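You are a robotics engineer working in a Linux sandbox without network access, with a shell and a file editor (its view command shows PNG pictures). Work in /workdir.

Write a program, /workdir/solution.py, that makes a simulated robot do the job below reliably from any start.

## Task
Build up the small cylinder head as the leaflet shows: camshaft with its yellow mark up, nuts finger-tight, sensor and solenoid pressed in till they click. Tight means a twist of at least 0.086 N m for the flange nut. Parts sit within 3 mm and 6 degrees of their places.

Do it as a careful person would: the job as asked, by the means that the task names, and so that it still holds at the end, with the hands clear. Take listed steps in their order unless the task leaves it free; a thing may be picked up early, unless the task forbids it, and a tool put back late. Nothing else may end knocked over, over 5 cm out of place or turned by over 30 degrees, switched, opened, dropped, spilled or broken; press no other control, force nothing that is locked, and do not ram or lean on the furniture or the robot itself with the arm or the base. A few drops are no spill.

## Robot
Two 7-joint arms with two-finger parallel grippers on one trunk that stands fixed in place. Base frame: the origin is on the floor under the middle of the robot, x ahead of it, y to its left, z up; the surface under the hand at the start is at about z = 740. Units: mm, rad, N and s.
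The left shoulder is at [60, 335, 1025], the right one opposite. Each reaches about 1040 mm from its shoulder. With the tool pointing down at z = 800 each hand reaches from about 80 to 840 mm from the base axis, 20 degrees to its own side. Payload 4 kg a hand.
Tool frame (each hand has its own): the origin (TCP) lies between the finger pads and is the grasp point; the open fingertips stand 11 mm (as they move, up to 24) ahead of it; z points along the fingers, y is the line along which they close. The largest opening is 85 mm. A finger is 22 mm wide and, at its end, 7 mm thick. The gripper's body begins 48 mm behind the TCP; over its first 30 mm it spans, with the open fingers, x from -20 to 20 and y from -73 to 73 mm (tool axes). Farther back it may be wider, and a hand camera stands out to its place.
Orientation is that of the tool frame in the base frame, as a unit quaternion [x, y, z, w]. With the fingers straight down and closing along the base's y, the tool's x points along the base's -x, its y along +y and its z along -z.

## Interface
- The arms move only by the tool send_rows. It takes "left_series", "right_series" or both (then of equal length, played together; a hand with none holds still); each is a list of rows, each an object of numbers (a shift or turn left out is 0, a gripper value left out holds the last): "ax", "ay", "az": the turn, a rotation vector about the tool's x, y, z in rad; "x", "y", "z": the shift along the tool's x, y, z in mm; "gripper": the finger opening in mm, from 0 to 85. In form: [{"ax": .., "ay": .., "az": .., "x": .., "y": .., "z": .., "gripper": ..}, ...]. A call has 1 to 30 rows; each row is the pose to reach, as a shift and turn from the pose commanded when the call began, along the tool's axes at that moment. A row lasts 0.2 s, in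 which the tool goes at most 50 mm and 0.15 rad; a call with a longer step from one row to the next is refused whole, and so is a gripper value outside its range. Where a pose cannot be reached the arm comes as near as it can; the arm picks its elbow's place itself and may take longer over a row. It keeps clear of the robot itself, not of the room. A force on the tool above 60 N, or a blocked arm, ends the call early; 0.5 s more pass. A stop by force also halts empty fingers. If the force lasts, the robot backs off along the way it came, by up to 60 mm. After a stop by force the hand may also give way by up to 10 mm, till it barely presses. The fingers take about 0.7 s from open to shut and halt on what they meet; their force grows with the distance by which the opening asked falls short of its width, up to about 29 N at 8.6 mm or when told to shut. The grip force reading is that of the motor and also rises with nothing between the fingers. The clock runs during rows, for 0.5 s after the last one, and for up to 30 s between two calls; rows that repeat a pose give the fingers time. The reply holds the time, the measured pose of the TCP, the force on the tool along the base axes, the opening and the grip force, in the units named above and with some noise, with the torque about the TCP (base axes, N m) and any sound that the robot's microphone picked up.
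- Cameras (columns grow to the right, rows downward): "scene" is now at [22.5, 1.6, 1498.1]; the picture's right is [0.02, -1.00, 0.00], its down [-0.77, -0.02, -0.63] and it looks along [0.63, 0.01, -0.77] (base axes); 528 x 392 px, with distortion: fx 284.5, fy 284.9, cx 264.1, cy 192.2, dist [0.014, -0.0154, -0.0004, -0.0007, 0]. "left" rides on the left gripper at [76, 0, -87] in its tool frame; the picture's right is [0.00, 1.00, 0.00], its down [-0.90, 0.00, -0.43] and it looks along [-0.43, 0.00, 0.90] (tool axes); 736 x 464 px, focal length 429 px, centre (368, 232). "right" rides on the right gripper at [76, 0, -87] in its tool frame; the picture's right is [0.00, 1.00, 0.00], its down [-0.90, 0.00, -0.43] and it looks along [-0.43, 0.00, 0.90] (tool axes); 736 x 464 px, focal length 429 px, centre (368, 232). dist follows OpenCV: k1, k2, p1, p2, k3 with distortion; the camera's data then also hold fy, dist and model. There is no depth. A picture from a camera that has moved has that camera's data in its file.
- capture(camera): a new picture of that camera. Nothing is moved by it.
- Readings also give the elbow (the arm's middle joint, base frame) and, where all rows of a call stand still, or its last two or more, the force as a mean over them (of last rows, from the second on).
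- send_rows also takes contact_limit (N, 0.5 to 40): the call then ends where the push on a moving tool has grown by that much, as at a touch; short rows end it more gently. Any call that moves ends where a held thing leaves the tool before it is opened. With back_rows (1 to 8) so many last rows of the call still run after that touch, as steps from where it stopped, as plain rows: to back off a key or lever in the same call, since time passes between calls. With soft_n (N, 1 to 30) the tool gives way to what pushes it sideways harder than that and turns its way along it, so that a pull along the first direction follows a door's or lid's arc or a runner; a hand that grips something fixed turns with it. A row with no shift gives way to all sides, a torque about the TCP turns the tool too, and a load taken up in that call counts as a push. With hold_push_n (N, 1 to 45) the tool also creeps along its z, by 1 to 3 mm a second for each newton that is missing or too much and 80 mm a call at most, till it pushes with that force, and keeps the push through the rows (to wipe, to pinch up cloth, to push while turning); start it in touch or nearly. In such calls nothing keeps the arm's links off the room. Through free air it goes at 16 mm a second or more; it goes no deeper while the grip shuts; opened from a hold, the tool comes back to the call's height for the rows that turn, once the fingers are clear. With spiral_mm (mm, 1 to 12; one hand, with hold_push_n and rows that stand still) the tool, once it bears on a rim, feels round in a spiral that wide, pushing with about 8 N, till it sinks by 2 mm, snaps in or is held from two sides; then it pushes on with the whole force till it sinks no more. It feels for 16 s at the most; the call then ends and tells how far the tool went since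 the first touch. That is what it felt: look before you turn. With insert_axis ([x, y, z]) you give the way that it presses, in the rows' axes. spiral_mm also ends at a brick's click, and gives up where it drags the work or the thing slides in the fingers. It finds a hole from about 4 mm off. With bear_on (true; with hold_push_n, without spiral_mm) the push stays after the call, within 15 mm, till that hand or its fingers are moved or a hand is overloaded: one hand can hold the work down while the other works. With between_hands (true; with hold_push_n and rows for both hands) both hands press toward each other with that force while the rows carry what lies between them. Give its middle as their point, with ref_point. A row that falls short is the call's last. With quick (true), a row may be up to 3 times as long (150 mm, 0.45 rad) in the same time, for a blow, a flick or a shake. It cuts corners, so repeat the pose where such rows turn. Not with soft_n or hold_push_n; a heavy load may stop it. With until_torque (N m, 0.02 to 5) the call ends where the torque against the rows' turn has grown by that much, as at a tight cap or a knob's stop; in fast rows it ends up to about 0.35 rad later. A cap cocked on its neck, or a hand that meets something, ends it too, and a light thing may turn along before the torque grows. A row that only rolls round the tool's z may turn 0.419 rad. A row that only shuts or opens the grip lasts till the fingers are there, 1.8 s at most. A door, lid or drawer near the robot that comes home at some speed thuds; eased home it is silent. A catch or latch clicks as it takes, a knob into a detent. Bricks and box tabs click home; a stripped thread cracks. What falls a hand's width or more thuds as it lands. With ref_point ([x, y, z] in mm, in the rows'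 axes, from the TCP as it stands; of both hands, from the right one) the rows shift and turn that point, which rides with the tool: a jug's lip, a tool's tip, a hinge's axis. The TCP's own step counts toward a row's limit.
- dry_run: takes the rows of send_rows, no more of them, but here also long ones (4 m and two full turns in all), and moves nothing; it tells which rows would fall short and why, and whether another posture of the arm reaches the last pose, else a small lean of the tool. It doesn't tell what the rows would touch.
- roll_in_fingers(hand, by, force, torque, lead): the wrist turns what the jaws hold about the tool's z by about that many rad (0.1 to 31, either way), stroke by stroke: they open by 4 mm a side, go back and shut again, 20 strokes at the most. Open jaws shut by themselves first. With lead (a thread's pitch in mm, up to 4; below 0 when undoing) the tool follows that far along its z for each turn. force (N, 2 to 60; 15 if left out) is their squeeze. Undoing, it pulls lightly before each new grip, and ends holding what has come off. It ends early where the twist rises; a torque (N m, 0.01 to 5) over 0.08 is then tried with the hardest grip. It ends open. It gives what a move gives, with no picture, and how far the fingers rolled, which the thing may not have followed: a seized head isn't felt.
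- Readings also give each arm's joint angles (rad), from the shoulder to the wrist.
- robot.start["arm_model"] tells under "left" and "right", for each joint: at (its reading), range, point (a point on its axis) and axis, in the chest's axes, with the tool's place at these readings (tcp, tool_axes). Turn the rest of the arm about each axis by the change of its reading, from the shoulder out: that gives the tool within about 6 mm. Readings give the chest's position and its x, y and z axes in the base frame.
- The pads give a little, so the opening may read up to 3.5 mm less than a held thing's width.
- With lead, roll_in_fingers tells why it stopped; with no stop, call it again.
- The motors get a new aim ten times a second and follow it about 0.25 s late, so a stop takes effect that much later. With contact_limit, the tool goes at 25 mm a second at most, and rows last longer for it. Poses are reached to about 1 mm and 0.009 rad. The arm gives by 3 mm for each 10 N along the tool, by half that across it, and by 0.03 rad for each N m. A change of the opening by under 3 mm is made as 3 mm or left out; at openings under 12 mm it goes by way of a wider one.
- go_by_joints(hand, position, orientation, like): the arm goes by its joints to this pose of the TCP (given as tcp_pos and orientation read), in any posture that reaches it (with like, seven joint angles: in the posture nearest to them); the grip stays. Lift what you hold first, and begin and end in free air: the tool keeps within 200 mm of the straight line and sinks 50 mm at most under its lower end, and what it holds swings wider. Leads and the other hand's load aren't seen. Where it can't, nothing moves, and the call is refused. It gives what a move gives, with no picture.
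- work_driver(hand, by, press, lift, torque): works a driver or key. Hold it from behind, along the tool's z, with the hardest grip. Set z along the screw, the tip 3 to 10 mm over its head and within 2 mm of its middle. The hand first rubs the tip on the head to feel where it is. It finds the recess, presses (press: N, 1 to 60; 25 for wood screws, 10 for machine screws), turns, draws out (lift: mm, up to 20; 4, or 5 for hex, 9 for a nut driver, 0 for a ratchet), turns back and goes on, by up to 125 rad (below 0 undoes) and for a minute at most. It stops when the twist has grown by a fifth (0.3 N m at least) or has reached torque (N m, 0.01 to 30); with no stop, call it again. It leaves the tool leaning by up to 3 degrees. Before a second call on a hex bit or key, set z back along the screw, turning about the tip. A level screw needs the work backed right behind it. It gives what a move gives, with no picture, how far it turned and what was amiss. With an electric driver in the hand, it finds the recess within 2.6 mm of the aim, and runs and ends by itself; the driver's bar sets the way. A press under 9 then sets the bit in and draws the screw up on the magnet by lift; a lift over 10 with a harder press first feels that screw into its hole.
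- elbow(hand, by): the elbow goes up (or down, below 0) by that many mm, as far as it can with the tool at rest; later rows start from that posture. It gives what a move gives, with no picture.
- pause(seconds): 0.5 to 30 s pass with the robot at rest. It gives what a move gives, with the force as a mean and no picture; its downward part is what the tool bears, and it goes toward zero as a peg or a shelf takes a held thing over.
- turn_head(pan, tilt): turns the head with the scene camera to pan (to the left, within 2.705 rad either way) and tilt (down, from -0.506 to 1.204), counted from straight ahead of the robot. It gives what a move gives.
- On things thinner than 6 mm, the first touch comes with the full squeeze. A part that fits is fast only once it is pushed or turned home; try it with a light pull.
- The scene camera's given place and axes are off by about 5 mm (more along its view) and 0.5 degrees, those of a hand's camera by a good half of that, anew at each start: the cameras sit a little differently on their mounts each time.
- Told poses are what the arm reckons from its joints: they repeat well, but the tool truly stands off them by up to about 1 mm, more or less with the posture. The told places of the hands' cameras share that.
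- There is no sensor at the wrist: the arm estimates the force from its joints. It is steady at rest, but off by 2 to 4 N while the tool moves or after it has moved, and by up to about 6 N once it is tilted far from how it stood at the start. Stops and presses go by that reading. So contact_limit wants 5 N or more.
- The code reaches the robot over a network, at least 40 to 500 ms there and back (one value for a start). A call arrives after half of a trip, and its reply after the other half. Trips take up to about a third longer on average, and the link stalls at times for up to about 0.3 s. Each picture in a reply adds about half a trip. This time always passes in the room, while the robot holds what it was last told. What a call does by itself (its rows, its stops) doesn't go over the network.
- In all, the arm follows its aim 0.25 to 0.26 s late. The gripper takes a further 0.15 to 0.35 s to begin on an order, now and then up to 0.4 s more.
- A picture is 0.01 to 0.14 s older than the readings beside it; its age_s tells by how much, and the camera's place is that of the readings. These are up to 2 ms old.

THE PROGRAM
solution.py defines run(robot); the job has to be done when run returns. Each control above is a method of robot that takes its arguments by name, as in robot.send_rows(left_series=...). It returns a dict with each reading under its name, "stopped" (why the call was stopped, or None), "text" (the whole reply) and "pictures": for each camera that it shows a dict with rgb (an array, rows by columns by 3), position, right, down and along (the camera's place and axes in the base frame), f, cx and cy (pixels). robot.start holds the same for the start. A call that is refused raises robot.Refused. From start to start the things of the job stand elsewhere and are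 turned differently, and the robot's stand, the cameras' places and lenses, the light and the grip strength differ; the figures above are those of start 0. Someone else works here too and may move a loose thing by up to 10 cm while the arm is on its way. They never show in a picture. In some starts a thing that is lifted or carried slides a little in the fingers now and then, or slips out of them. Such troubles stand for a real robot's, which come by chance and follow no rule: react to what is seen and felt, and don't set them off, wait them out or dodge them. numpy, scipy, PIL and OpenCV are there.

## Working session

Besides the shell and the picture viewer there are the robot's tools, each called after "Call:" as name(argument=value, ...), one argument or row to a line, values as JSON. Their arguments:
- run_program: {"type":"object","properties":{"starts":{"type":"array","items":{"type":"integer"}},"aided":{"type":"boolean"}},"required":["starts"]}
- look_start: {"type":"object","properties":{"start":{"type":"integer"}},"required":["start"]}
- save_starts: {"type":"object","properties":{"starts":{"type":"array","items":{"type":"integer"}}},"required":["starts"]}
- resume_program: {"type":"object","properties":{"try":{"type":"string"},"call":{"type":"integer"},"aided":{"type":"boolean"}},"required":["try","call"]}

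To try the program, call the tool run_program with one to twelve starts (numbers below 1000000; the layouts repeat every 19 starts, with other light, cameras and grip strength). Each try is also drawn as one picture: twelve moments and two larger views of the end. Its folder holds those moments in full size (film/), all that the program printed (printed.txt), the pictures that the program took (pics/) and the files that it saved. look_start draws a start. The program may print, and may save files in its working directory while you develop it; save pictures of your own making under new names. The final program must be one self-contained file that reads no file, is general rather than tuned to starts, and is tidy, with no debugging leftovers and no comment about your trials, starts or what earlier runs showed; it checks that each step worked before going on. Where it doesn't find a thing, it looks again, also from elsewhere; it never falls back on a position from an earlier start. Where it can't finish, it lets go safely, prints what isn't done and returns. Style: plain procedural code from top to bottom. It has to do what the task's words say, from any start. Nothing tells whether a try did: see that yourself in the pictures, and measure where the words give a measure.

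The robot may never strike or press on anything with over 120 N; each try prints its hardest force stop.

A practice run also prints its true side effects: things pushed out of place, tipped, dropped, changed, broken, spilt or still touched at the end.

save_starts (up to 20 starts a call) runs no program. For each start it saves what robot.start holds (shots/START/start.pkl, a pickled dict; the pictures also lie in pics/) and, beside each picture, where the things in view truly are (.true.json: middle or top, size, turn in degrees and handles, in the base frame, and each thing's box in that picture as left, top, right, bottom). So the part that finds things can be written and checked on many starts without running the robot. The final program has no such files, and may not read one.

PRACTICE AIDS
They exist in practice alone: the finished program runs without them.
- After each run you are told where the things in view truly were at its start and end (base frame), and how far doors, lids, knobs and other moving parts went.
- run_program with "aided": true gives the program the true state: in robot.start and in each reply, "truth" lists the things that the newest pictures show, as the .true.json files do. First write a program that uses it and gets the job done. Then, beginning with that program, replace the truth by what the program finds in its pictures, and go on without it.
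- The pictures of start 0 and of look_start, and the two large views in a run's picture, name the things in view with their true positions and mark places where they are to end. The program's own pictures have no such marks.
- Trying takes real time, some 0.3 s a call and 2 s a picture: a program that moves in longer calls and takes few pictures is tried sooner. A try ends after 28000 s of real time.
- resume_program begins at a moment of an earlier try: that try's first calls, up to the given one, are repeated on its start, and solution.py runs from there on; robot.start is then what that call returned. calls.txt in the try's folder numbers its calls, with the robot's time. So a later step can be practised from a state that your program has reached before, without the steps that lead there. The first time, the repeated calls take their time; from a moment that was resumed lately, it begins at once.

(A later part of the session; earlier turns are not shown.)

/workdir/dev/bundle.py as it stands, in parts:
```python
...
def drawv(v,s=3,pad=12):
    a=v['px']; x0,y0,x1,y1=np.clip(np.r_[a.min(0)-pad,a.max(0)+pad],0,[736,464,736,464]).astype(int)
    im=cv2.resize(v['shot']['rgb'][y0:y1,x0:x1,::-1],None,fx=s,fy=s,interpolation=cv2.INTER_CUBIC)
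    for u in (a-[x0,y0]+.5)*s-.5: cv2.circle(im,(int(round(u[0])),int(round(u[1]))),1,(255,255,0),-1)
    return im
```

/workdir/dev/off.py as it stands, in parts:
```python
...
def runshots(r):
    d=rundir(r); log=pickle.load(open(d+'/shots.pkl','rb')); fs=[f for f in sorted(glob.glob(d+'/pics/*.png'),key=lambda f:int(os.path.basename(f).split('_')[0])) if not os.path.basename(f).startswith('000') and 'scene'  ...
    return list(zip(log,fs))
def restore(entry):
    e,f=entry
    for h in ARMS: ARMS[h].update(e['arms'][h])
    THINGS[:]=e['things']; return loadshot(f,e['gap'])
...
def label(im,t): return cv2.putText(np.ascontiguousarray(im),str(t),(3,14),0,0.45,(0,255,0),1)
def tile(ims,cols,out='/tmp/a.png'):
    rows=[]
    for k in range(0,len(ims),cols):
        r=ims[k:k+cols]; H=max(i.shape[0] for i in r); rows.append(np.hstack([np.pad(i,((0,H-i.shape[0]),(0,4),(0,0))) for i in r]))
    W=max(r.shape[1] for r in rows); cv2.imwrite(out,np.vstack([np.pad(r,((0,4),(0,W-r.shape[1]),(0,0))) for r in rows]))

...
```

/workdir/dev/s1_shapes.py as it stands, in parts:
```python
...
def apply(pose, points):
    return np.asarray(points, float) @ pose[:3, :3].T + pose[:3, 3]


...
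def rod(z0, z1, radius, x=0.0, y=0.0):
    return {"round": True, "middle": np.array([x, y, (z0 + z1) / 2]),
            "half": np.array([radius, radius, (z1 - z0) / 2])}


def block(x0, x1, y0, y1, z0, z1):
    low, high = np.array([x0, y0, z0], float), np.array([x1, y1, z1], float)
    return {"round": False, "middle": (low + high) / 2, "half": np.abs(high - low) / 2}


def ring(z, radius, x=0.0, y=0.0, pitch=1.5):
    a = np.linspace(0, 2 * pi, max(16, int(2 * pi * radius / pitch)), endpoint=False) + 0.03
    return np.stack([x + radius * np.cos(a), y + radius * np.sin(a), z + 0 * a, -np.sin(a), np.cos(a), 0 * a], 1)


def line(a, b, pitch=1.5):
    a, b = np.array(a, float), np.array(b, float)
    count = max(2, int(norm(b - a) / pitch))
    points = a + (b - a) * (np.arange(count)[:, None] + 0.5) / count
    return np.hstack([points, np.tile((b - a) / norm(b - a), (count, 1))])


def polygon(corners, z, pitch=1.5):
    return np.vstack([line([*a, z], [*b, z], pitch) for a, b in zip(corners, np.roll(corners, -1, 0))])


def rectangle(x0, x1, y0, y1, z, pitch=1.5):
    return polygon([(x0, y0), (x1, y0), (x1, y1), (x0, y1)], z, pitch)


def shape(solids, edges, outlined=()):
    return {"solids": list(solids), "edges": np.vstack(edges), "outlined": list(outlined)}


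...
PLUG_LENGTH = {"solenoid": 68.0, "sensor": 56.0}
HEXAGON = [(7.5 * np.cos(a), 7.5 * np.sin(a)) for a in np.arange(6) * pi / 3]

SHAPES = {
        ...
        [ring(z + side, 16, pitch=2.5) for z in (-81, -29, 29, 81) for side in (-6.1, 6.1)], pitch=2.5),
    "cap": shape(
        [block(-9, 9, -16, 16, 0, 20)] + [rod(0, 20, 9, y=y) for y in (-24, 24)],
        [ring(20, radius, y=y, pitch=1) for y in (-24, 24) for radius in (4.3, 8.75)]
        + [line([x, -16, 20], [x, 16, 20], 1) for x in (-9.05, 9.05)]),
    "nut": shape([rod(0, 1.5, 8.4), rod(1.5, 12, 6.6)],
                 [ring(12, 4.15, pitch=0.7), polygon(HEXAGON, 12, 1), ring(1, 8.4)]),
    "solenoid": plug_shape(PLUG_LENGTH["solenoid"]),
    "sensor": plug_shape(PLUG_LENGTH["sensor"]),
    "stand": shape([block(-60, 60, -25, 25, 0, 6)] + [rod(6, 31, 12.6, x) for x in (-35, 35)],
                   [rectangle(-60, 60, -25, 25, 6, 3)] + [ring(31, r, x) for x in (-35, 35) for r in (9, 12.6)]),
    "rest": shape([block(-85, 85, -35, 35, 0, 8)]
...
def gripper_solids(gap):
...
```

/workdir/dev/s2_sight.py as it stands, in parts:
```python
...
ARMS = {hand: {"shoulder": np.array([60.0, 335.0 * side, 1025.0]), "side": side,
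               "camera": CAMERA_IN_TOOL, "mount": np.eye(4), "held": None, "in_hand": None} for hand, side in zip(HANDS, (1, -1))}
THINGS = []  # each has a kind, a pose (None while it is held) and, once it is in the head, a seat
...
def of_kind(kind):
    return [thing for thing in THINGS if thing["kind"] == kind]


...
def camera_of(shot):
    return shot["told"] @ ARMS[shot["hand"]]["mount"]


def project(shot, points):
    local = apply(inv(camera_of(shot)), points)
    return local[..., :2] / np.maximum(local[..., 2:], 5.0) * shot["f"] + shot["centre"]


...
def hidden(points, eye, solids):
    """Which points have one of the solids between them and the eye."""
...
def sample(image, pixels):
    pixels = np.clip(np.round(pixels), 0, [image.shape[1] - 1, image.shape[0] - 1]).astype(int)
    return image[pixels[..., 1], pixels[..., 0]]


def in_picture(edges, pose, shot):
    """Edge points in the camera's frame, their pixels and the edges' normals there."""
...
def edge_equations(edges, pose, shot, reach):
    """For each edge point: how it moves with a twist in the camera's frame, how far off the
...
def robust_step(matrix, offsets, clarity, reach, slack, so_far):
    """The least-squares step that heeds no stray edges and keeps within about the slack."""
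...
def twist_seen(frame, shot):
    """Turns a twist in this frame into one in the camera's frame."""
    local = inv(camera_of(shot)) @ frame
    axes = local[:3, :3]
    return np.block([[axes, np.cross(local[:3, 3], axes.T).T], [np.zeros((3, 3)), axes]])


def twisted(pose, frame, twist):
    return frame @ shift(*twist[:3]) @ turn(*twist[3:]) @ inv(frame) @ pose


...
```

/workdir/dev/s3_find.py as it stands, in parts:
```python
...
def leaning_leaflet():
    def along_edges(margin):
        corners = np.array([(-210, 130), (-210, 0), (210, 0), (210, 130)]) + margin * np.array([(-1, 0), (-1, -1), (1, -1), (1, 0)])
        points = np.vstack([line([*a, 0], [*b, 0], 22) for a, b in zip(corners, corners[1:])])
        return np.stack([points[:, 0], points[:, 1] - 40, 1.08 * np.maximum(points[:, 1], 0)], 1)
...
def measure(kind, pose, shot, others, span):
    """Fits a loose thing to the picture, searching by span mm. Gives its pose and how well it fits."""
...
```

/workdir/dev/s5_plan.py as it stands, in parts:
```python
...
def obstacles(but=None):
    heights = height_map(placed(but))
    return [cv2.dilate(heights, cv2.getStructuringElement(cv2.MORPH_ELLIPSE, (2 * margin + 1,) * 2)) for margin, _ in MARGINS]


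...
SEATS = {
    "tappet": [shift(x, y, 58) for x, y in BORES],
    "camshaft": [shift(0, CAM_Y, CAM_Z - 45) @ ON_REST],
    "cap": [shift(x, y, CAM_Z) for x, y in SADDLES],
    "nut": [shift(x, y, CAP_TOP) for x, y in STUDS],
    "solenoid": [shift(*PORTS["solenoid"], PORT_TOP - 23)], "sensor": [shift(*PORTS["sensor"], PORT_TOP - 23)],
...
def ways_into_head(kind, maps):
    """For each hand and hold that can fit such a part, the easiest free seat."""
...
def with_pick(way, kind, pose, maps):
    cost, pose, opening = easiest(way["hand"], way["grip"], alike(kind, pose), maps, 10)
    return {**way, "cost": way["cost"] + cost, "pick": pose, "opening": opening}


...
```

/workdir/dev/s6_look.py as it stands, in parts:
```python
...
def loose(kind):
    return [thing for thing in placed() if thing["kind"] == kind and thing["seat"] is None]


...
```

```bash
cd /workdir/runs; f(){ awk -v a=$2 -v b=$3 '$1>=a && $1<=b' 010_start$1/log.txt | grep -E "shut|LOST|held <|shot|proud" | cut -c1-150; echo; }; f 102 440 448; f 107 1496 1503; f 109 134 142;  f 109 175 178; f 111 1831 1838; echo SLIDES; f 101 397 412; f 101 466 476; f 102 124 133; f 102 1776 1791; f 107 242 252; f 109 290 300; f 111 305 315; f 111 370 381
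```

```text
 441.0    shut p=[521.2 360.5 763.2] F=[-1.4 -0.7 -0.7] T=[0.12 -0.24 0.08] gap=66.4 gf=33.4 j7=-0.077
 442.8       shot 49 left
 442.8    held <[-0.1 0.06 0.24] [0.23 -0.19 0]> 0.6 <[-0.1 0.06 0.24] [0.23 -0.19 0]> 0.6
 447.1 LOST cap p=[528 348.9 974.3] F=[0.2 0.1 -1.7] T=[0 0.06 0.03] gap=36.0 gf=1.9 j7=0.155

1496.7    shut p=[492.9 113.1 766.8] F=[1.3 1.3 -0.2] T=[-0.31 -0.1 0.18] gap=23.9 gf=40.2 j7=1.66
1498.4       shot 103 right
1498.4    held <[-0 -0.13 -0.11] [0.63 0.34 0]> 0.67 <[-0 -0.13 -0.11] [0.63 0.34 0]> 0.67
1502.5 LOST solenoid p=[493.2 110 976.2] F=[1.7 1.6 -0.2] T=[-0.13 0.06 0.09] gap=0.0 gf=32.0 j7=1.663

 135.6       shot 13 right
 135.6    held <[-0.29 0.01 -0.05] [0 -0.43 0.09]> 0.67 <[-0.29 0.01 -0.05] [0 -0.43 0.09]> 0.67
 141.0 LOST tappet p=[632 -117.4 973.2] F=[-2.4 7.7 -1.5] T=[-0.74 -0.47 0.06] gap=0.0 gf=27.8 j7=0.038

 176.0    shut p=[622.8 -53.8 779.3] F=[0 0.1 -0.7] T=[0.01 -0.12 -0.01] gap=29.7 gf=36.7 j7=0.131
 177.8 LOST tappet p=[622.3 -53.7 822.7] F=[-0.3 -0.3 -0.7] T=[0.05 -0.19 -0.08] gap=0.0 gf=28.4 j7=0.143

1832.3    shut p=[359.2 47.8 766.3] F=[-0.5 -1.2 2.7] T=[-0.19 0.45 0.09] gap=23.5 gf=38.0 j7=-2.8
1834.0       shot 115 right
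1834.0    held <[0.02 0.01 -0.47] [0.08 -0.13 -0.02]> 0.64 <[0.18 0.02 -0.71] [0.08 -0.13 -0.02]> 0.64
1836.3 LOST sensor p=[358.9 49 961.8] F=[0.3 2.1 -0.1] T=[-0.41 0.25 -0.15] gap=0.0 gf=31.1 j7=-2.255

SLIDES
 406.9       shot 43 left
 406.9    held <[-0.12 0.12 1.67] [-0.31 -2.17 0.01]> 0.46 <[-0.22 0.12 1.83] [-0.32 -2.31 -0]> 0.46
 410.6       shot 44 left
 410.6    held <[-0.07 0.06 0.1] [-0.03 -0.11 0]> 0.44 <[-0.07 0.06 0.1] [-0.03 -0.11 0]> 0.44

 466.4       shot 50 left
 466.4    held <[-0.31 -0.17 0.29] [0.13 0.16 -0.14]> 0.64 <[-0.31 -0.17 0.29] [0.13 0.16 -0.14]> 0.64
 475.4       shot 51 left
 475.4    held <[0.74 0 2.42] [0.48 0.46 -0.14]> 0.63 <[-0.63 0.19 3.82] [0.45 -1.04 -0.1]> 0.69

 124.3       shot 13 right
 124.3    held <[-0.3 -0.02 -0.1] [-0 -0.23 -0]> 0.77 <[-0.3 -0.02 -0.1] [-0 -0.23 -0]> 0.77
 131.7       shot 14 right
 131.7    held <[0.67 0 1.24] [-0 0.1 -0.02]> 0.57 <[0.25 0.02 1.9] [-0 0 -0.02]> 0.6

1777.1       shot 107 right
1777.1    held <[-0.07 -0.02 0.18] [-0.35 0.23 0.09]> 0.7 <[-0.07 -0.02 0.18] [-0.35 0.23 0.09]> 0.7
1787.6       shot 108 right
1787.6    held <[2.24 0.07 0.02] [0.29 -2.18 -0.09]> 0.49 <[0.94 0.03 2.76] [0.34 -1.68 -0.1]> 0.68
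1789.9       shot 109 right
1789.9    held <[0.08 -0.06 -0.1] [-0.06 -0.16 0.02]> 0.66 <[0.08 -0.06 -0.1] [-0.06 -0.16 0.02]> 0.66

 242.8    shut p=[448.7 -82.7 779.7] F=[-1.9 -1.1 -0.3] T=[0.21 -0.33 -0.08] gap=29.9 gf=39.9 j7=1.536
 244.6       shot 27 left
 244.6    held <[-0.06 0.09 -0.48] [0.01 -0.88 0.09]> 0.73 <[-0.06 0.09 -0.48] [0.01 -0.88 0.09]> 0.73
 250.7       shot 28 left
 250.7    held <[0.23 -0.01 1.79] [-0 1.11 0.05]> 0.63 <[-0.42 -0.03 2.81] [0.01 0.6 0.18]> 0.69

 299.3       shot 28 left
 299.3    held <[1.05 0.07 2.98] [-0 1.31 -0]> 0.56 <[0.06 0.01 4.44] [0 0.38 0.1]> 0.71

 305.8    shut p=[727.3 -297.2 779.9] F=[0.5 0 3.1] T=[0.03 0.15 0.18] gap=30.0 gf=37.9 j7=0.855
 307.5       shot 34 right
 307.5    held <[-0.32 -0.06 -0.24] [0 -0.1 -0.17]> 0.58 <[-0.32 -0.06 -0.24] [0 -0.1 -0.17]> 0.58
 313.9       shot 35 right
 313.9    held <[1.15 0.12 2.2] [0 0.48 -0.05]> 0.53 <[0.39 0.07 3.53] [-0 0.22 0.06]> 0.64

 371.2    shut p=[448.9 284.8 798.4] F=[-1.1 -2.6 1.8] T=[0.26 -0.13 -0.04] gap=23.5 gf=37.7 j7=0.942
 372.9       shot 41 left
 372.9    held <[0.59 0.03 -0.59] [-0.05 0.01 -0]> 0.52 <[0.59 0.03 -0.59] [-0.05 0.01 -0]> 0.52
 380.0       shot 42 left
 380.0    held <[-1.03 -0.08 -0.1] [-0.16 -0.31 0]> 0.34 <[0.03 -0.07 2] [-0.01 3.07 -0]> 0.46
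```

```bash
cd /workdir; cat > /tmp/t9.py <<'E'
import sys; sys.path.insert(0,'/workdir/dev')
from off import *
ims=[]
for r,ks in ((101,(89,91)),(107,(77,79)),(104,None),(110,None),(106,None),(111,None)):
    S=runshots(f'runs/010_start{r}')
    if ks is None:
        h=[k for k,(e,f) in enumerate(S) if (e['arms'][e['hand']]['held'] or {}).get('kind')=='nut']; ks=(h[0],h[2])
    for k in ks:
        s=restore(S[k]); ims.append(label(cv2.resize(s["rgb"][255:365,318:418,::-1],None,fx=3.1,fy=3.1,interpolation=cv2.INTER_CUBIC),f'{r} {k}'))
tile(ims[0::2]+ims[1::2],6)
E
python3 /tmp/t9.py
```

```text
(no output)
```

View /tmp/a.png

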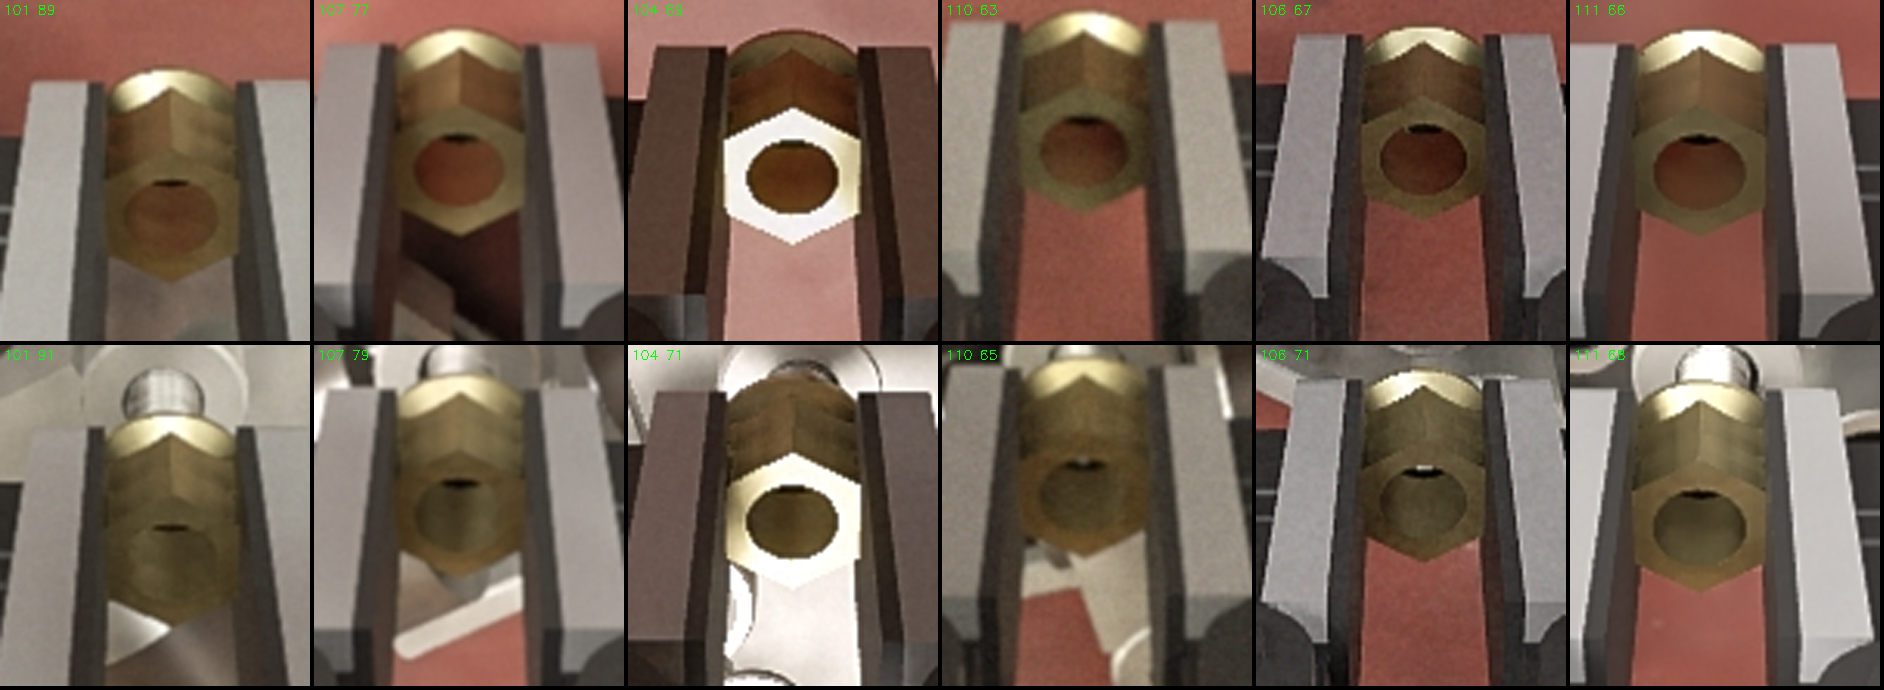

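```bash
cd /workdir; cat >> dev/bundle.py <<'E'
def bundle2(views,model,p,free,reaches=(4,3,2,2,2),pslack=1.0):
    p=dict(p); n=len(free); slack=np.r_[[pslack]*n,np.concatenate([np.maximum(v['slack'],1e-5) for v in views])]; so=np.zeros(len(slack))
    for reach in reaches:
        eq=[]
        for i,v in enumerate(views):
            s=v['shot']; ARMS[s['hand']]['mount']=v['mount']; pose=v['pose']; eye=apply(inv(pose),camera_of(s)[:3,3])
            E,solids=model(p)
            px=project(s,apply(pose,E[:,:3])); vis=~hidden(E[:,:3],eye,solids)&(px>4).all(1)&(px<[731,459]).all(1)
            if v.get('fingers'): vis&=~hidden(apply(inv(s['tool'])@pose,E[:,:3]),apply(inv(s['tool']),camera_of(s)[:3,3]),gripper_solids(s['gap']))
            E=E[vis]; M,o,c=edge_equations(E,pose,s,reach); _,px,nn=in_picture(E,pose,s)
            R=np.zeros((len(E),len(slack)))
            for j,k in enumerate(free):
                E2=model({**p,k:p[k]+0.05})[0][vis]; R[:,j]=((project(s,apply(pose,E2[:,:3]))-px)*nn).sum(1)/0.05
            fr=v['axes'].copy(); fr[:3,3]=apply(pose,[0,0,v['zc']]); v['fr']=fr
            R[:,n+6*i:n+6*i+6]=M@twist_seen(fr,s); eq.append((R,o,c)); v['px']=px; v['res']=(0,o,c)
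        R,o,c=(np.concatenate(x) for x in zip(*eq)); st=robust_step(R,o,c,reach,slack,so); so+=st
        for j,k in enumerate(free): p[k]+=st[j]
        for i,v in enumerate(views): v['pose']=twisted(v['pose'],v['fr'],st[n+6*i:n+6*i+6]); v['moved']=so[n+6*i:n+6*i+6]
    print({k:round(float(x),2) for k,x in p.items()})
    m=np.array([v['moved'] for v in views]); print('moved',np.round(m[:,:3],1).tolist(),'\nscores',[round(float(np.mean(v['res'][2]*np.exp(-.5*(v['res'][1]/.7)**2))),2) for v in views])
    return p
def nline(a,b,n):
    a,b=np.array(a,float),np.array(b,float); return np.hstack([a+(b-a)*(np.arange(n)[:,None]+.5)/n,np.tile((b-a)/norm(b-a),(n,1))])
def nring(z,r,n,x=0,y=0):
    a=np.linspace(0,2*pi,n,endpoint=False)+.03; return np.stack([x+r*np.cos(a),y+r*np.sin(a),z+0*a,-np.sin(a),np.cos(a),0*a],1)
def held_views(kind,runs,zc,slack):
    V=[]
    for r in runs:
        S=runshots(f'/workdir/runs/010_start{r}'); k=[k for k,(e,f) in enumerate(S) if (e['arms'][e['hand']]['held'] or {}).get('kind')==kind][0]
        s=restore(S[k]); a=ARMS[s['hand']]
        V.append(dict(k=k,shot=s,pose=s['tool']@a['as_taken'],slack=slack,axes=s['tool'],zc=zc,mount=a['mount'],fingers=True))
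        pose=s['tool']@a['as_taken']; s=restore(S[k-1]); t=min(of_kind(kind),key=lambda t:norm(t['pose'][:2,3]-pose[:2,3]) if t['pose'] is not None else 1e9)
        V.append(dict(k=k-1,shot=s,pose=measure(kind,t['pose'],s,[],4)[0],slack=(2,2,.3,.003,.003,.05),axes=np.eye(4),zc=zc,mount=a['mount']))
    return V[0::2]+V[1::2]
E
cat > /tmp/t10.py <<'E'
import sys; sys.path.insert(0,'/workdir/dev')
from bundle import *
V=held_views('nut',(101,107,104,110,106,111,102,105),8,(.7,.4,.5,.01,.01,.02))
def model(p):
    H=[(p['R']*np.cos(a),p['R']*np.sin(a)) for a in np.arange(7)*pi/3]; E=[nring(12,p['ri'],36),nring(p['zf'],p['rf'],48)]
    for a,b in zip(H,H[1:]):
        m=(np.array(a)+b)/2; E+=[nline([*a,12],[*b,12],8),nline([*a,p['zc']],[*m,p['zm']],4),nline([*m,p['zm']],[*b,p['zc']],4)]
    return np.vstack(E),[rod(0,p['zf'],p['rf']),rod(0,12,6.6)]
p=dict(R=7.5,ri=4.15,zf=1,rf=8.4,zc=2.2,zm=3)
p=bundle2(V,model,p,list(p),reaches=(4,3,3,2,2,1.5))
ims=[drawv(v,4,6) for v in V[:5]]+[drawv(v,6,6) for v in V[8:11]]
V=held_views('cap',(101,107,104,110,106,111,102,105),15,(.7,.4,.5,.01,.02,.02))
def model(p):
    E=[nring(20,p['ri'],26,y=s*24) for s in(-1,1)]+[nring(p['zo'],p['ro'],50,y=s*24) for s in(-1,1)]+[nline([s*p['w'],-15,p['zt']],[s*p['w'],15,p['zt']],30) for s in(-1,1)]
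    E+=[nline([s*p['w'],t*13,0],[s*p['w'],t*24,0],8) for s in(-1,1) for t in(-1,1)]
    return np.vstack(E),[block(-p['w'],p['w'],-24,24,0,p['zt'])]+[rod(0,p['zo'],p['ro'],y=s*24) for s in(-1,1)]
p=dict(ri=4.3,ro=8.75,zo=20,w=9,zt=19)
p=bundle2(V,model,p,list(p),reaches=(4,3,3,2,2,1.5))
ims+=[drawv(v,2,6) for v in V[:3]]+[drawv(v,3,6) for v in V[8:9]]
tile(ims,8)
E
python3 /tmp/t10.py
```

```text
Traceback (most recent call last):
  File "/tmp/t10.py", line 10, in <module>
    p=bundle2(V,model,p,list(p),reaches=(4,3,3,2,2,1.5))
  File "/workdir/dev/bundle.py", line 47, in bundle2
    E=E[vis]; M,o,c=edge_equations(E,pose,s,reach); _,px,nn=in_picture(E,pose,s)
                    ~~~~~~~~~~~~~~^^^^^^^^^^^^^^^^
  File "/workdir/dev/s2_sight.py", line 150, in edge_equations
    profiles = profiles + cv2.remap(shot["colours"], at.astype(np.float32), None, cv2.INTER_LINEAR) / 3
                          ~~~~~~~~~^^^^^^^^^^^^^^^^^^^^^^^^^^^^^^^^^^^^^^^^^^^^^^^^^^^^^^^^^^^^^^^^
cv2.error: OpenCV(4.12.0) /io/opencv/modules/imgproc/src/imgwarp.cpp:1703: error: (-215:Assertion failed) !_map1.empty() in function 'remap'
```

View /tmp/a.png

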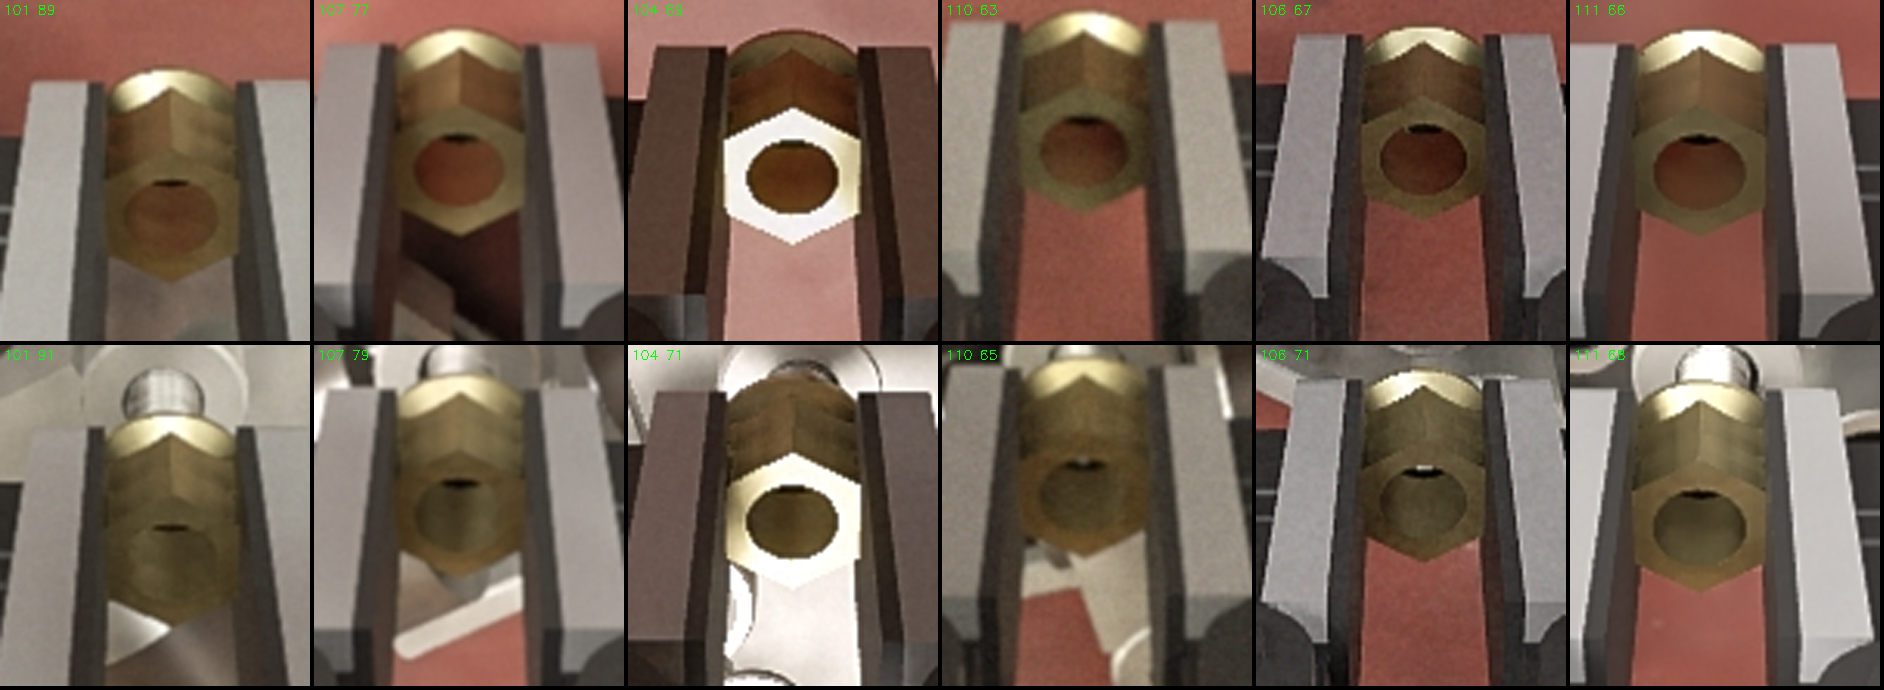

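```bash
cd /workdir; sed -i "s/gripper_solids(s\['gap'\]))/gripper_solids(s['gap'])[6:])/" dev/bundle.py; python3 /tmp/t10.py && echo done
```

```text
{'R': 7.62, 'ri': 4.21, 'zf': 0.2, 'rf': 8.48, 'zc': 1.78, 'zm': 2.36}
moved [[-0.3, 0.0, -0.2], [0.0, -0.0, -0.0], [-0.1, -0.0, -0.1], [-0.2, -0.1, -0.0], [-0.6, -0.0, -0.2], [-0.4, -0.1, -0.1], [-0.3, -0.0, -0.1], [-0.1, 0.0, -0.1], [0.0, -0.0, 0.0], [-0.0, -0.0, 0.0], [-0.0, 0.0, -0.0], [-0.0, -0.1, -0.0], [-0.0, -0.0, 0.0], [-0.0, -0.0, -0.0], [-0.1, -0.0, -0.0], [-0.0, 0.1, -0.0]] 
scores [0.64, 0.64, 0.67, 0.46, 0.55, 0.49, 0.64, 0.53, 0.75, 0.89, 0.84, 0.78, 0.87, 0.89, 0.89, 0.89]
{'ri': 4.38, 'ro': 9.1, 'zo': 19.32, 'w': 9.07, 'zt': 19.61}
moved [[-0.5, 0.0, 0.2], [-0.3, -0.0, 0.2], [-0.3, -0.0, -0.1], [-0.3, -0.0, -0.0], [-0.4, -0.0, 0.0], [-0.1, 0.0, 0.1], [-0.1, -0.0, -0.0], [-0.0, -0.0, -0.1], [-0.2, 0.1, -0.1], [-0.1, -0.1, -0.0], [-0.2, 0.1, -0.1], [-0.1, -0.1, -0.0], [-0.0, 0.2, -0.1], [-0.0, -0.0, 0.0], [-0.1, 0.0, 0.0], [-0.0, 0.1, -0.1]] 
scores [0.81, 0.75, 0.81, 0.79, 0.77, 0.66, 0.8, 0.87, 0.9, 0.92, 0.92, 0.93, 0.75, 0.82, 0.93, 0.81]
done
```

View /tmp/a.png

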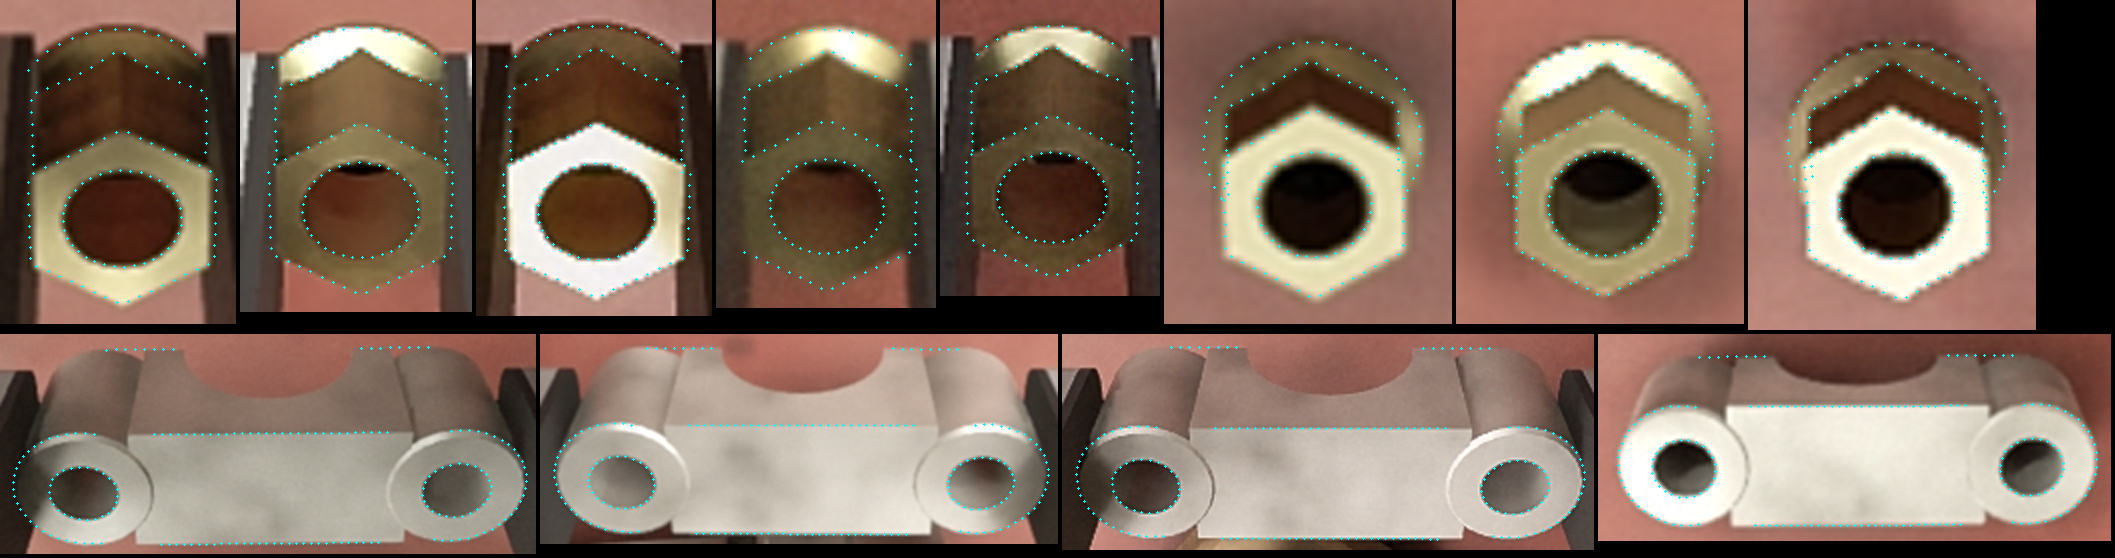

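```bash
cd /workdir/dev; python3 - <<'E'
def sub(f,a,b):
    s=open(f).read(); assert s.count(a)==1,(f,a,s.count(a)); open(f,'w').write(s.replace(a,b))
s=open('s1_shapes.py').read()
a=s.index('    "cap": shape('); b=s.index('    "solenoid": plug_shape')
s=s[:a]+'''    "cap": shape(
        [block(-9, 9, -24, 24, 0, 19.6)] + [rod(0, 19.4, 9.1, y=y) for y in (-24, 24)],
        [ring(z, radius, y=y, pitch=1.2) for y in (-24, 24) for z, radius in ((20, 4.38), (19.3, 9.1), (0, 4.38), (0, 9.1))]
        + [line([x, -15, 19.6], [x, 15, 19.6], 1.2) for x in (-9.07, 9.07)]
        + [path([(x, 12 * np.cos(a), 12 * np.sin(a)) for a in np.linspace(0, pi, 13)]) for x in (-9.07, 9.07)]),
    "nut": shape([rod(0, 0.4, 8.48), rod(0, 12, 6.6)],
                 [ring(12, 4.2, pitch=0.8), ring(0, 4.2, pitch=0.8), ring(0.2, 8.48, pitch=1),
                  path([(7.6 * np.cos(a), 7.6 * np.sin(a), 12) for a in np.arange(7) * pi / 3], 0.9),
                  path([(7.6 * np.cos(a), 7.6 * np.sin(a), 1.9) for a in np.arange(7) * pi / 3], 0.9)]),
'''+s[b:]
s=s.replace('''def polygon(corners, z, pitch=1.5):
    return np.vstack([line([*a, z], [*b, z], pitch) for a, b in zip(corners, np.roll(corners, -1, 0))])


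def rectangle(x0, x1, y0, y1, z, pitch=1.5):
    return polygon([(x0, y0), (x1, y0), (x1, y1), (x0, y1)], z, pitch)
''','''def path(corners, pitch=1.5):
    return np.vstack([line(a, b, pitch) for a, b in zip(corners, corners[1:])])


def rectangle(x0, x1, y0, y1, z, pitch=1.5):
    return path([(x0, y0, z), (x1, y0, z), (x1, y1, z), (x0, y1, z), (x0, y0, z)], pitch)
''').replace('HEXAGON = [(7.5 * np.cos(a), 7.5 * np.sin(a)) for a in np.arange(6) * pi / 3]\n','').replace('def path(','def chain(').replace(' path([',' chain([').replace('[path([','[chain([')
s=s.replace('(7.6 * np.cos(a), 7.6 * np.sin(a), 1.9)','(7.6 * np.cos(a), 7.6 * np.sin(a), 2.1)')
open('s1_shapes.py','w').write(s)
sub('s3_find.py','points = np.vstack([line([*a, 0], [*b, 0], 22) for a, b in zip(corners, corners[1:])])','points = chain([(*corner, 0) for corner in corners], 22)')
E
cd ../runs; f(){ awk -v a=$2 -v b=$3 '$1>=a && $1<=b' 010_start$1/log.txt | grep -v "settled\|shot\|reply.*force on" | cut -c1-200; echo; }; f 100 425 470; f 103 1500 1552 | uniq -c -f1 | head -30; f 108 1470 1495
cat > /tmp/t11.py <<'E'
import sys; sys.path.insert(0,'/workdir/dev')
from off import *
S=runshots('/workdir/runs/010_start100'); s=restore(S[-2]); 
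for t in THINGS:
    if t['seat'] is not None: t['seat']=min(SEATS[t['kind']],key=lambda q:norm(q-t['seat']))
print([(t['kind'],np.round(t['pose'][:3,3]).tolist()) for t in THINGS if t['seat'] is None])
for t in loose('cap'):
    maps=obstacles(t); w=ways_into_head('cap',maps); print([(x['hand'],round(x['cost'],1)) for x in w]); print([round(with_pick(x,'cap',t['pose'],maps)['cost'],1) for x in w])
E
python3 /tmp/t11.py
```

```text
 431.4    held <[0 -0 -0.12] [0.05 -1.18 0.06]> 0.7 <[-0.47 -0.02 0.38] [-0.04 -3.22 -0.01]> 0.66
 431.4    head <[-0.08 0.33 -0.06] [0.02 0.01 0.05]> 0.78
 435.0    held <[-0.05 0.05 0.08] [0.15 -0.28 0.13]> 0.68 <[-0.34 0.08 0.38] [0.2 -1.28 0.13]> 0.66
 435.0    head <[-0.06 -0.11 -0.04] [-0.01 0 -0.01]> 0.79
 444.1    felt <[0.44 -0.16 -2.13] [-0.04 0.2 0.21]> p=[536.1 88.8 861.4] F=[-0.2 1 6.1] T=[-0.07 0.27 0.23] gap=66.5 gf=34.1 j7=1.182
 444.1    proud cap 0.13
 447.6    head <[-0.1 -0.01 -0.09] [-0 -0 0.02]> 0.77
 447.6    inspect cap [0.28 -0.1 -0.6] <[-0.01 0.29 -0.6] [0.15 0.98 -0.03]> 0.73
 447.6 STUCK no way to take a cap
 457.0    things nut[406 183]0.74 nut[423 -4]0.75 nut[562 -84]0.79

      1 1524.5    reply right the twist at the wrist rose to the torque asked for | fingers rolled: 3.543 | strokes: 4 p=[657.5 1.1 887.7] F=[0.3 -0.6 0.9] T=[0 -0.03 -0.05] gap=20.0 gf=0.0 j7=-0.086
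      1 1524.5    rolled 37.85 [-0.09 -0.13 28.39]
      1 1524.5    TIGHT
      1 1527.5    head <[-0.06 0.01 0.12] [-0.05 -0.03 -0]> 0.73
      1 1527.5    inspect nut [0.01 -0.01 1.1] <[-0.01 -0 1.1] [30.19 0.11 0.12]> 0.64
      1 1534.0    things sta[762 -239]0.55 sen[843 -220]0.71
      1 1534.0 PLAN sensor 4.41 right <[493.98 -14.21 754.01] [-60 86.5 180]>
      1 1540.3    hover [0.06 -0.11 0.02] <[-0.02 -0.12 -0] [-0 -0.14 -0.13]> 0.66
      1 1545.9    felt <[0.17 0.35 -0.15] [-0.03 -0.02 -0.14]> p=[851.3 -215.8 768.7] F=[2.1 -2.1 2.8] T=[0.23 0.31 0.25] gap=37.1 gf=0.0 j7=0.335
      1 1549.5    shut p=[851.3 -215.1 767.6] F=[2.3 -1.9 2.9] T=[0.13 0.42 0.19] gap=23.5 gf=37.7 j7=0.339
      1 1551.1    held <[-0.02 -0.09 -0.02] [-0.65 -0.44 0.08]> 0.51 <[-0.02 -0.09 -0.02] [-0.65 -0.44 0.08]> 0.51
     34 1551.1    bring over inf None
      1 1551.1 STUCK there is no place to lay a sensor down
      1 
1472.7    head <[0.01 0.12 -0.54] [-0.07 -0.02 0]> 0.81
1472.7    inspect nut [-0.18 -0.02 -0.17] <[-0.02 -0.18 -0.17] [36.68 0.12 0]> 0.69
1482.5    things sen[420 -208]0.68
1482.5 PLAN sensor 1.7 left seat
1491.5    reply left None | left hand out of reach, approached as far as the arm can: row 4 (row 4: the arm would meet the other arm; short by 19.0 mm and 0.0 rad) p=[340.8 -223 850.8] F=[-3 0.3 2] T=

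[('head', [542.0, 147.0, 740.0]), ('leaflet', [677.0, 40.0, 740.0]), ('sensor', [344.0, 177.0, 754.0]), ('cap', [347.0, 178.0, 740.0]), ('stand', [530.0, -168.0, 740.0]), ('sensor', [413.0, -161.0, 754.0]), ('nut', [423.0, -4.0, 740.0]), ('nut', [562.0, -84.0, 740.0]), ('solenoid', [353.0, -235.0, 753.0]), ('nut', [390.0, -304.0, 740.0]), ('rest', [576.0, 401.0, 740.0]), ('nut', [406.0, 184.0, 740.0])]
[('left', np.float64(0.6)), ('left', np.float64(3.0)), ('left', np.float64(3.0)), ('left', np.float64(2.6)), ('left', np.float64(2.6)), ('right', np.float64(5.1)), ('right', np.float64(3.7)), ('right', np.float64(5.3)), ('right', np.float64(4.6))]
[np.float64(inf), np.float64(inf), np.float64(inf), np.float64(inf), np.float64(inf), np.float64(inf), np.float64(inf), np.float64(inf), np.float64(inf)]
```

```bash
cd /workdir; cat > /tmp/t12.py <<'E'
import sys; sys.path.insert(0,'/workdir/dev')
from off import *
for r,t0,name in((102,447,'camshaft bearing cap'),(107,1502,'oil solenoid'),(109,141,'bucket tappet'),(109,178,'bucket tappet'),(111,1836,'cam sensor')):
    S=runshots(f'runs/010_start{r}'); e=[e for e,f in S if e['time']>t0][0]; print(r,[(t['centre'],t['yaw'],t['tilt']) for t in e['truth'] if t['name']==name])
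S=runshots('runs/010_start105'); last=None
for k,(e,f) in enumerate(S):
    t=[(t['centre'],t['yaw']) for t in e['truth'] if t['name']=='camshaft rest']
    if t and t!=last: print(k,e['time'],t,(e['arms'][e['hand']]['held'] or {}).get('kind')); last=t
S=runshots('runs/010_start109'); ims=[]
for k,(e,f) in enumerate(S):
    if e['time']>141 and len(ims)<12:
        s=restore((e,f)); u=project(s,[706,-171,755]); d=norm(camera_of(s)[:3,3]-[706,-171,755])
        if (u>40).all() and (u<[696,424]).all() and not sample(s['covered'],u) and d<420:
            x,y=u.astype(int); ims.append(label(cv2.resize(s['rgb'][y-40:y+40,x-40:x+40,::-1],None,fx=3.5,fy=3.5,interpolation=cv2.INTER_CUBIC),k))
tile(ims,6)
E
python3 /tmp/t12.py
```

```text
102 [([525.0, 354.0, 750.0], 146.0, 0), ([616.0, 346.0, 750.0], 148.0, 0)]
107 [([437.0, 132.0, 752.0], 53.0, 92)]
109 [([689.0, 11.0, 752.0], 120.0, 0), ([622.0, -53.0, 752.0], 57.0, 0), ([706.0, -172.0, 755.0], -127.0, 90), ([735.0, -192.0, 752.0], -115.0, 0)]
109 [([689.0, 11.0, 752.0], 120.0, 0), ([625.0, -53.0, 752.0], 56.0, 0), ([706.0, -172.0, 755.0], -127.0, 90), ([735.0, -192.0, 752.0], -115.0, 0)]
111 [([204.0, -54.0, 58.0], -57.0, 93)]
1 29.0 [([608.0, 439.0, 763.0], -82.0)] None
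47 452.0 [([601.0, 438.0, 763.0], -79.0)] camshaft
```

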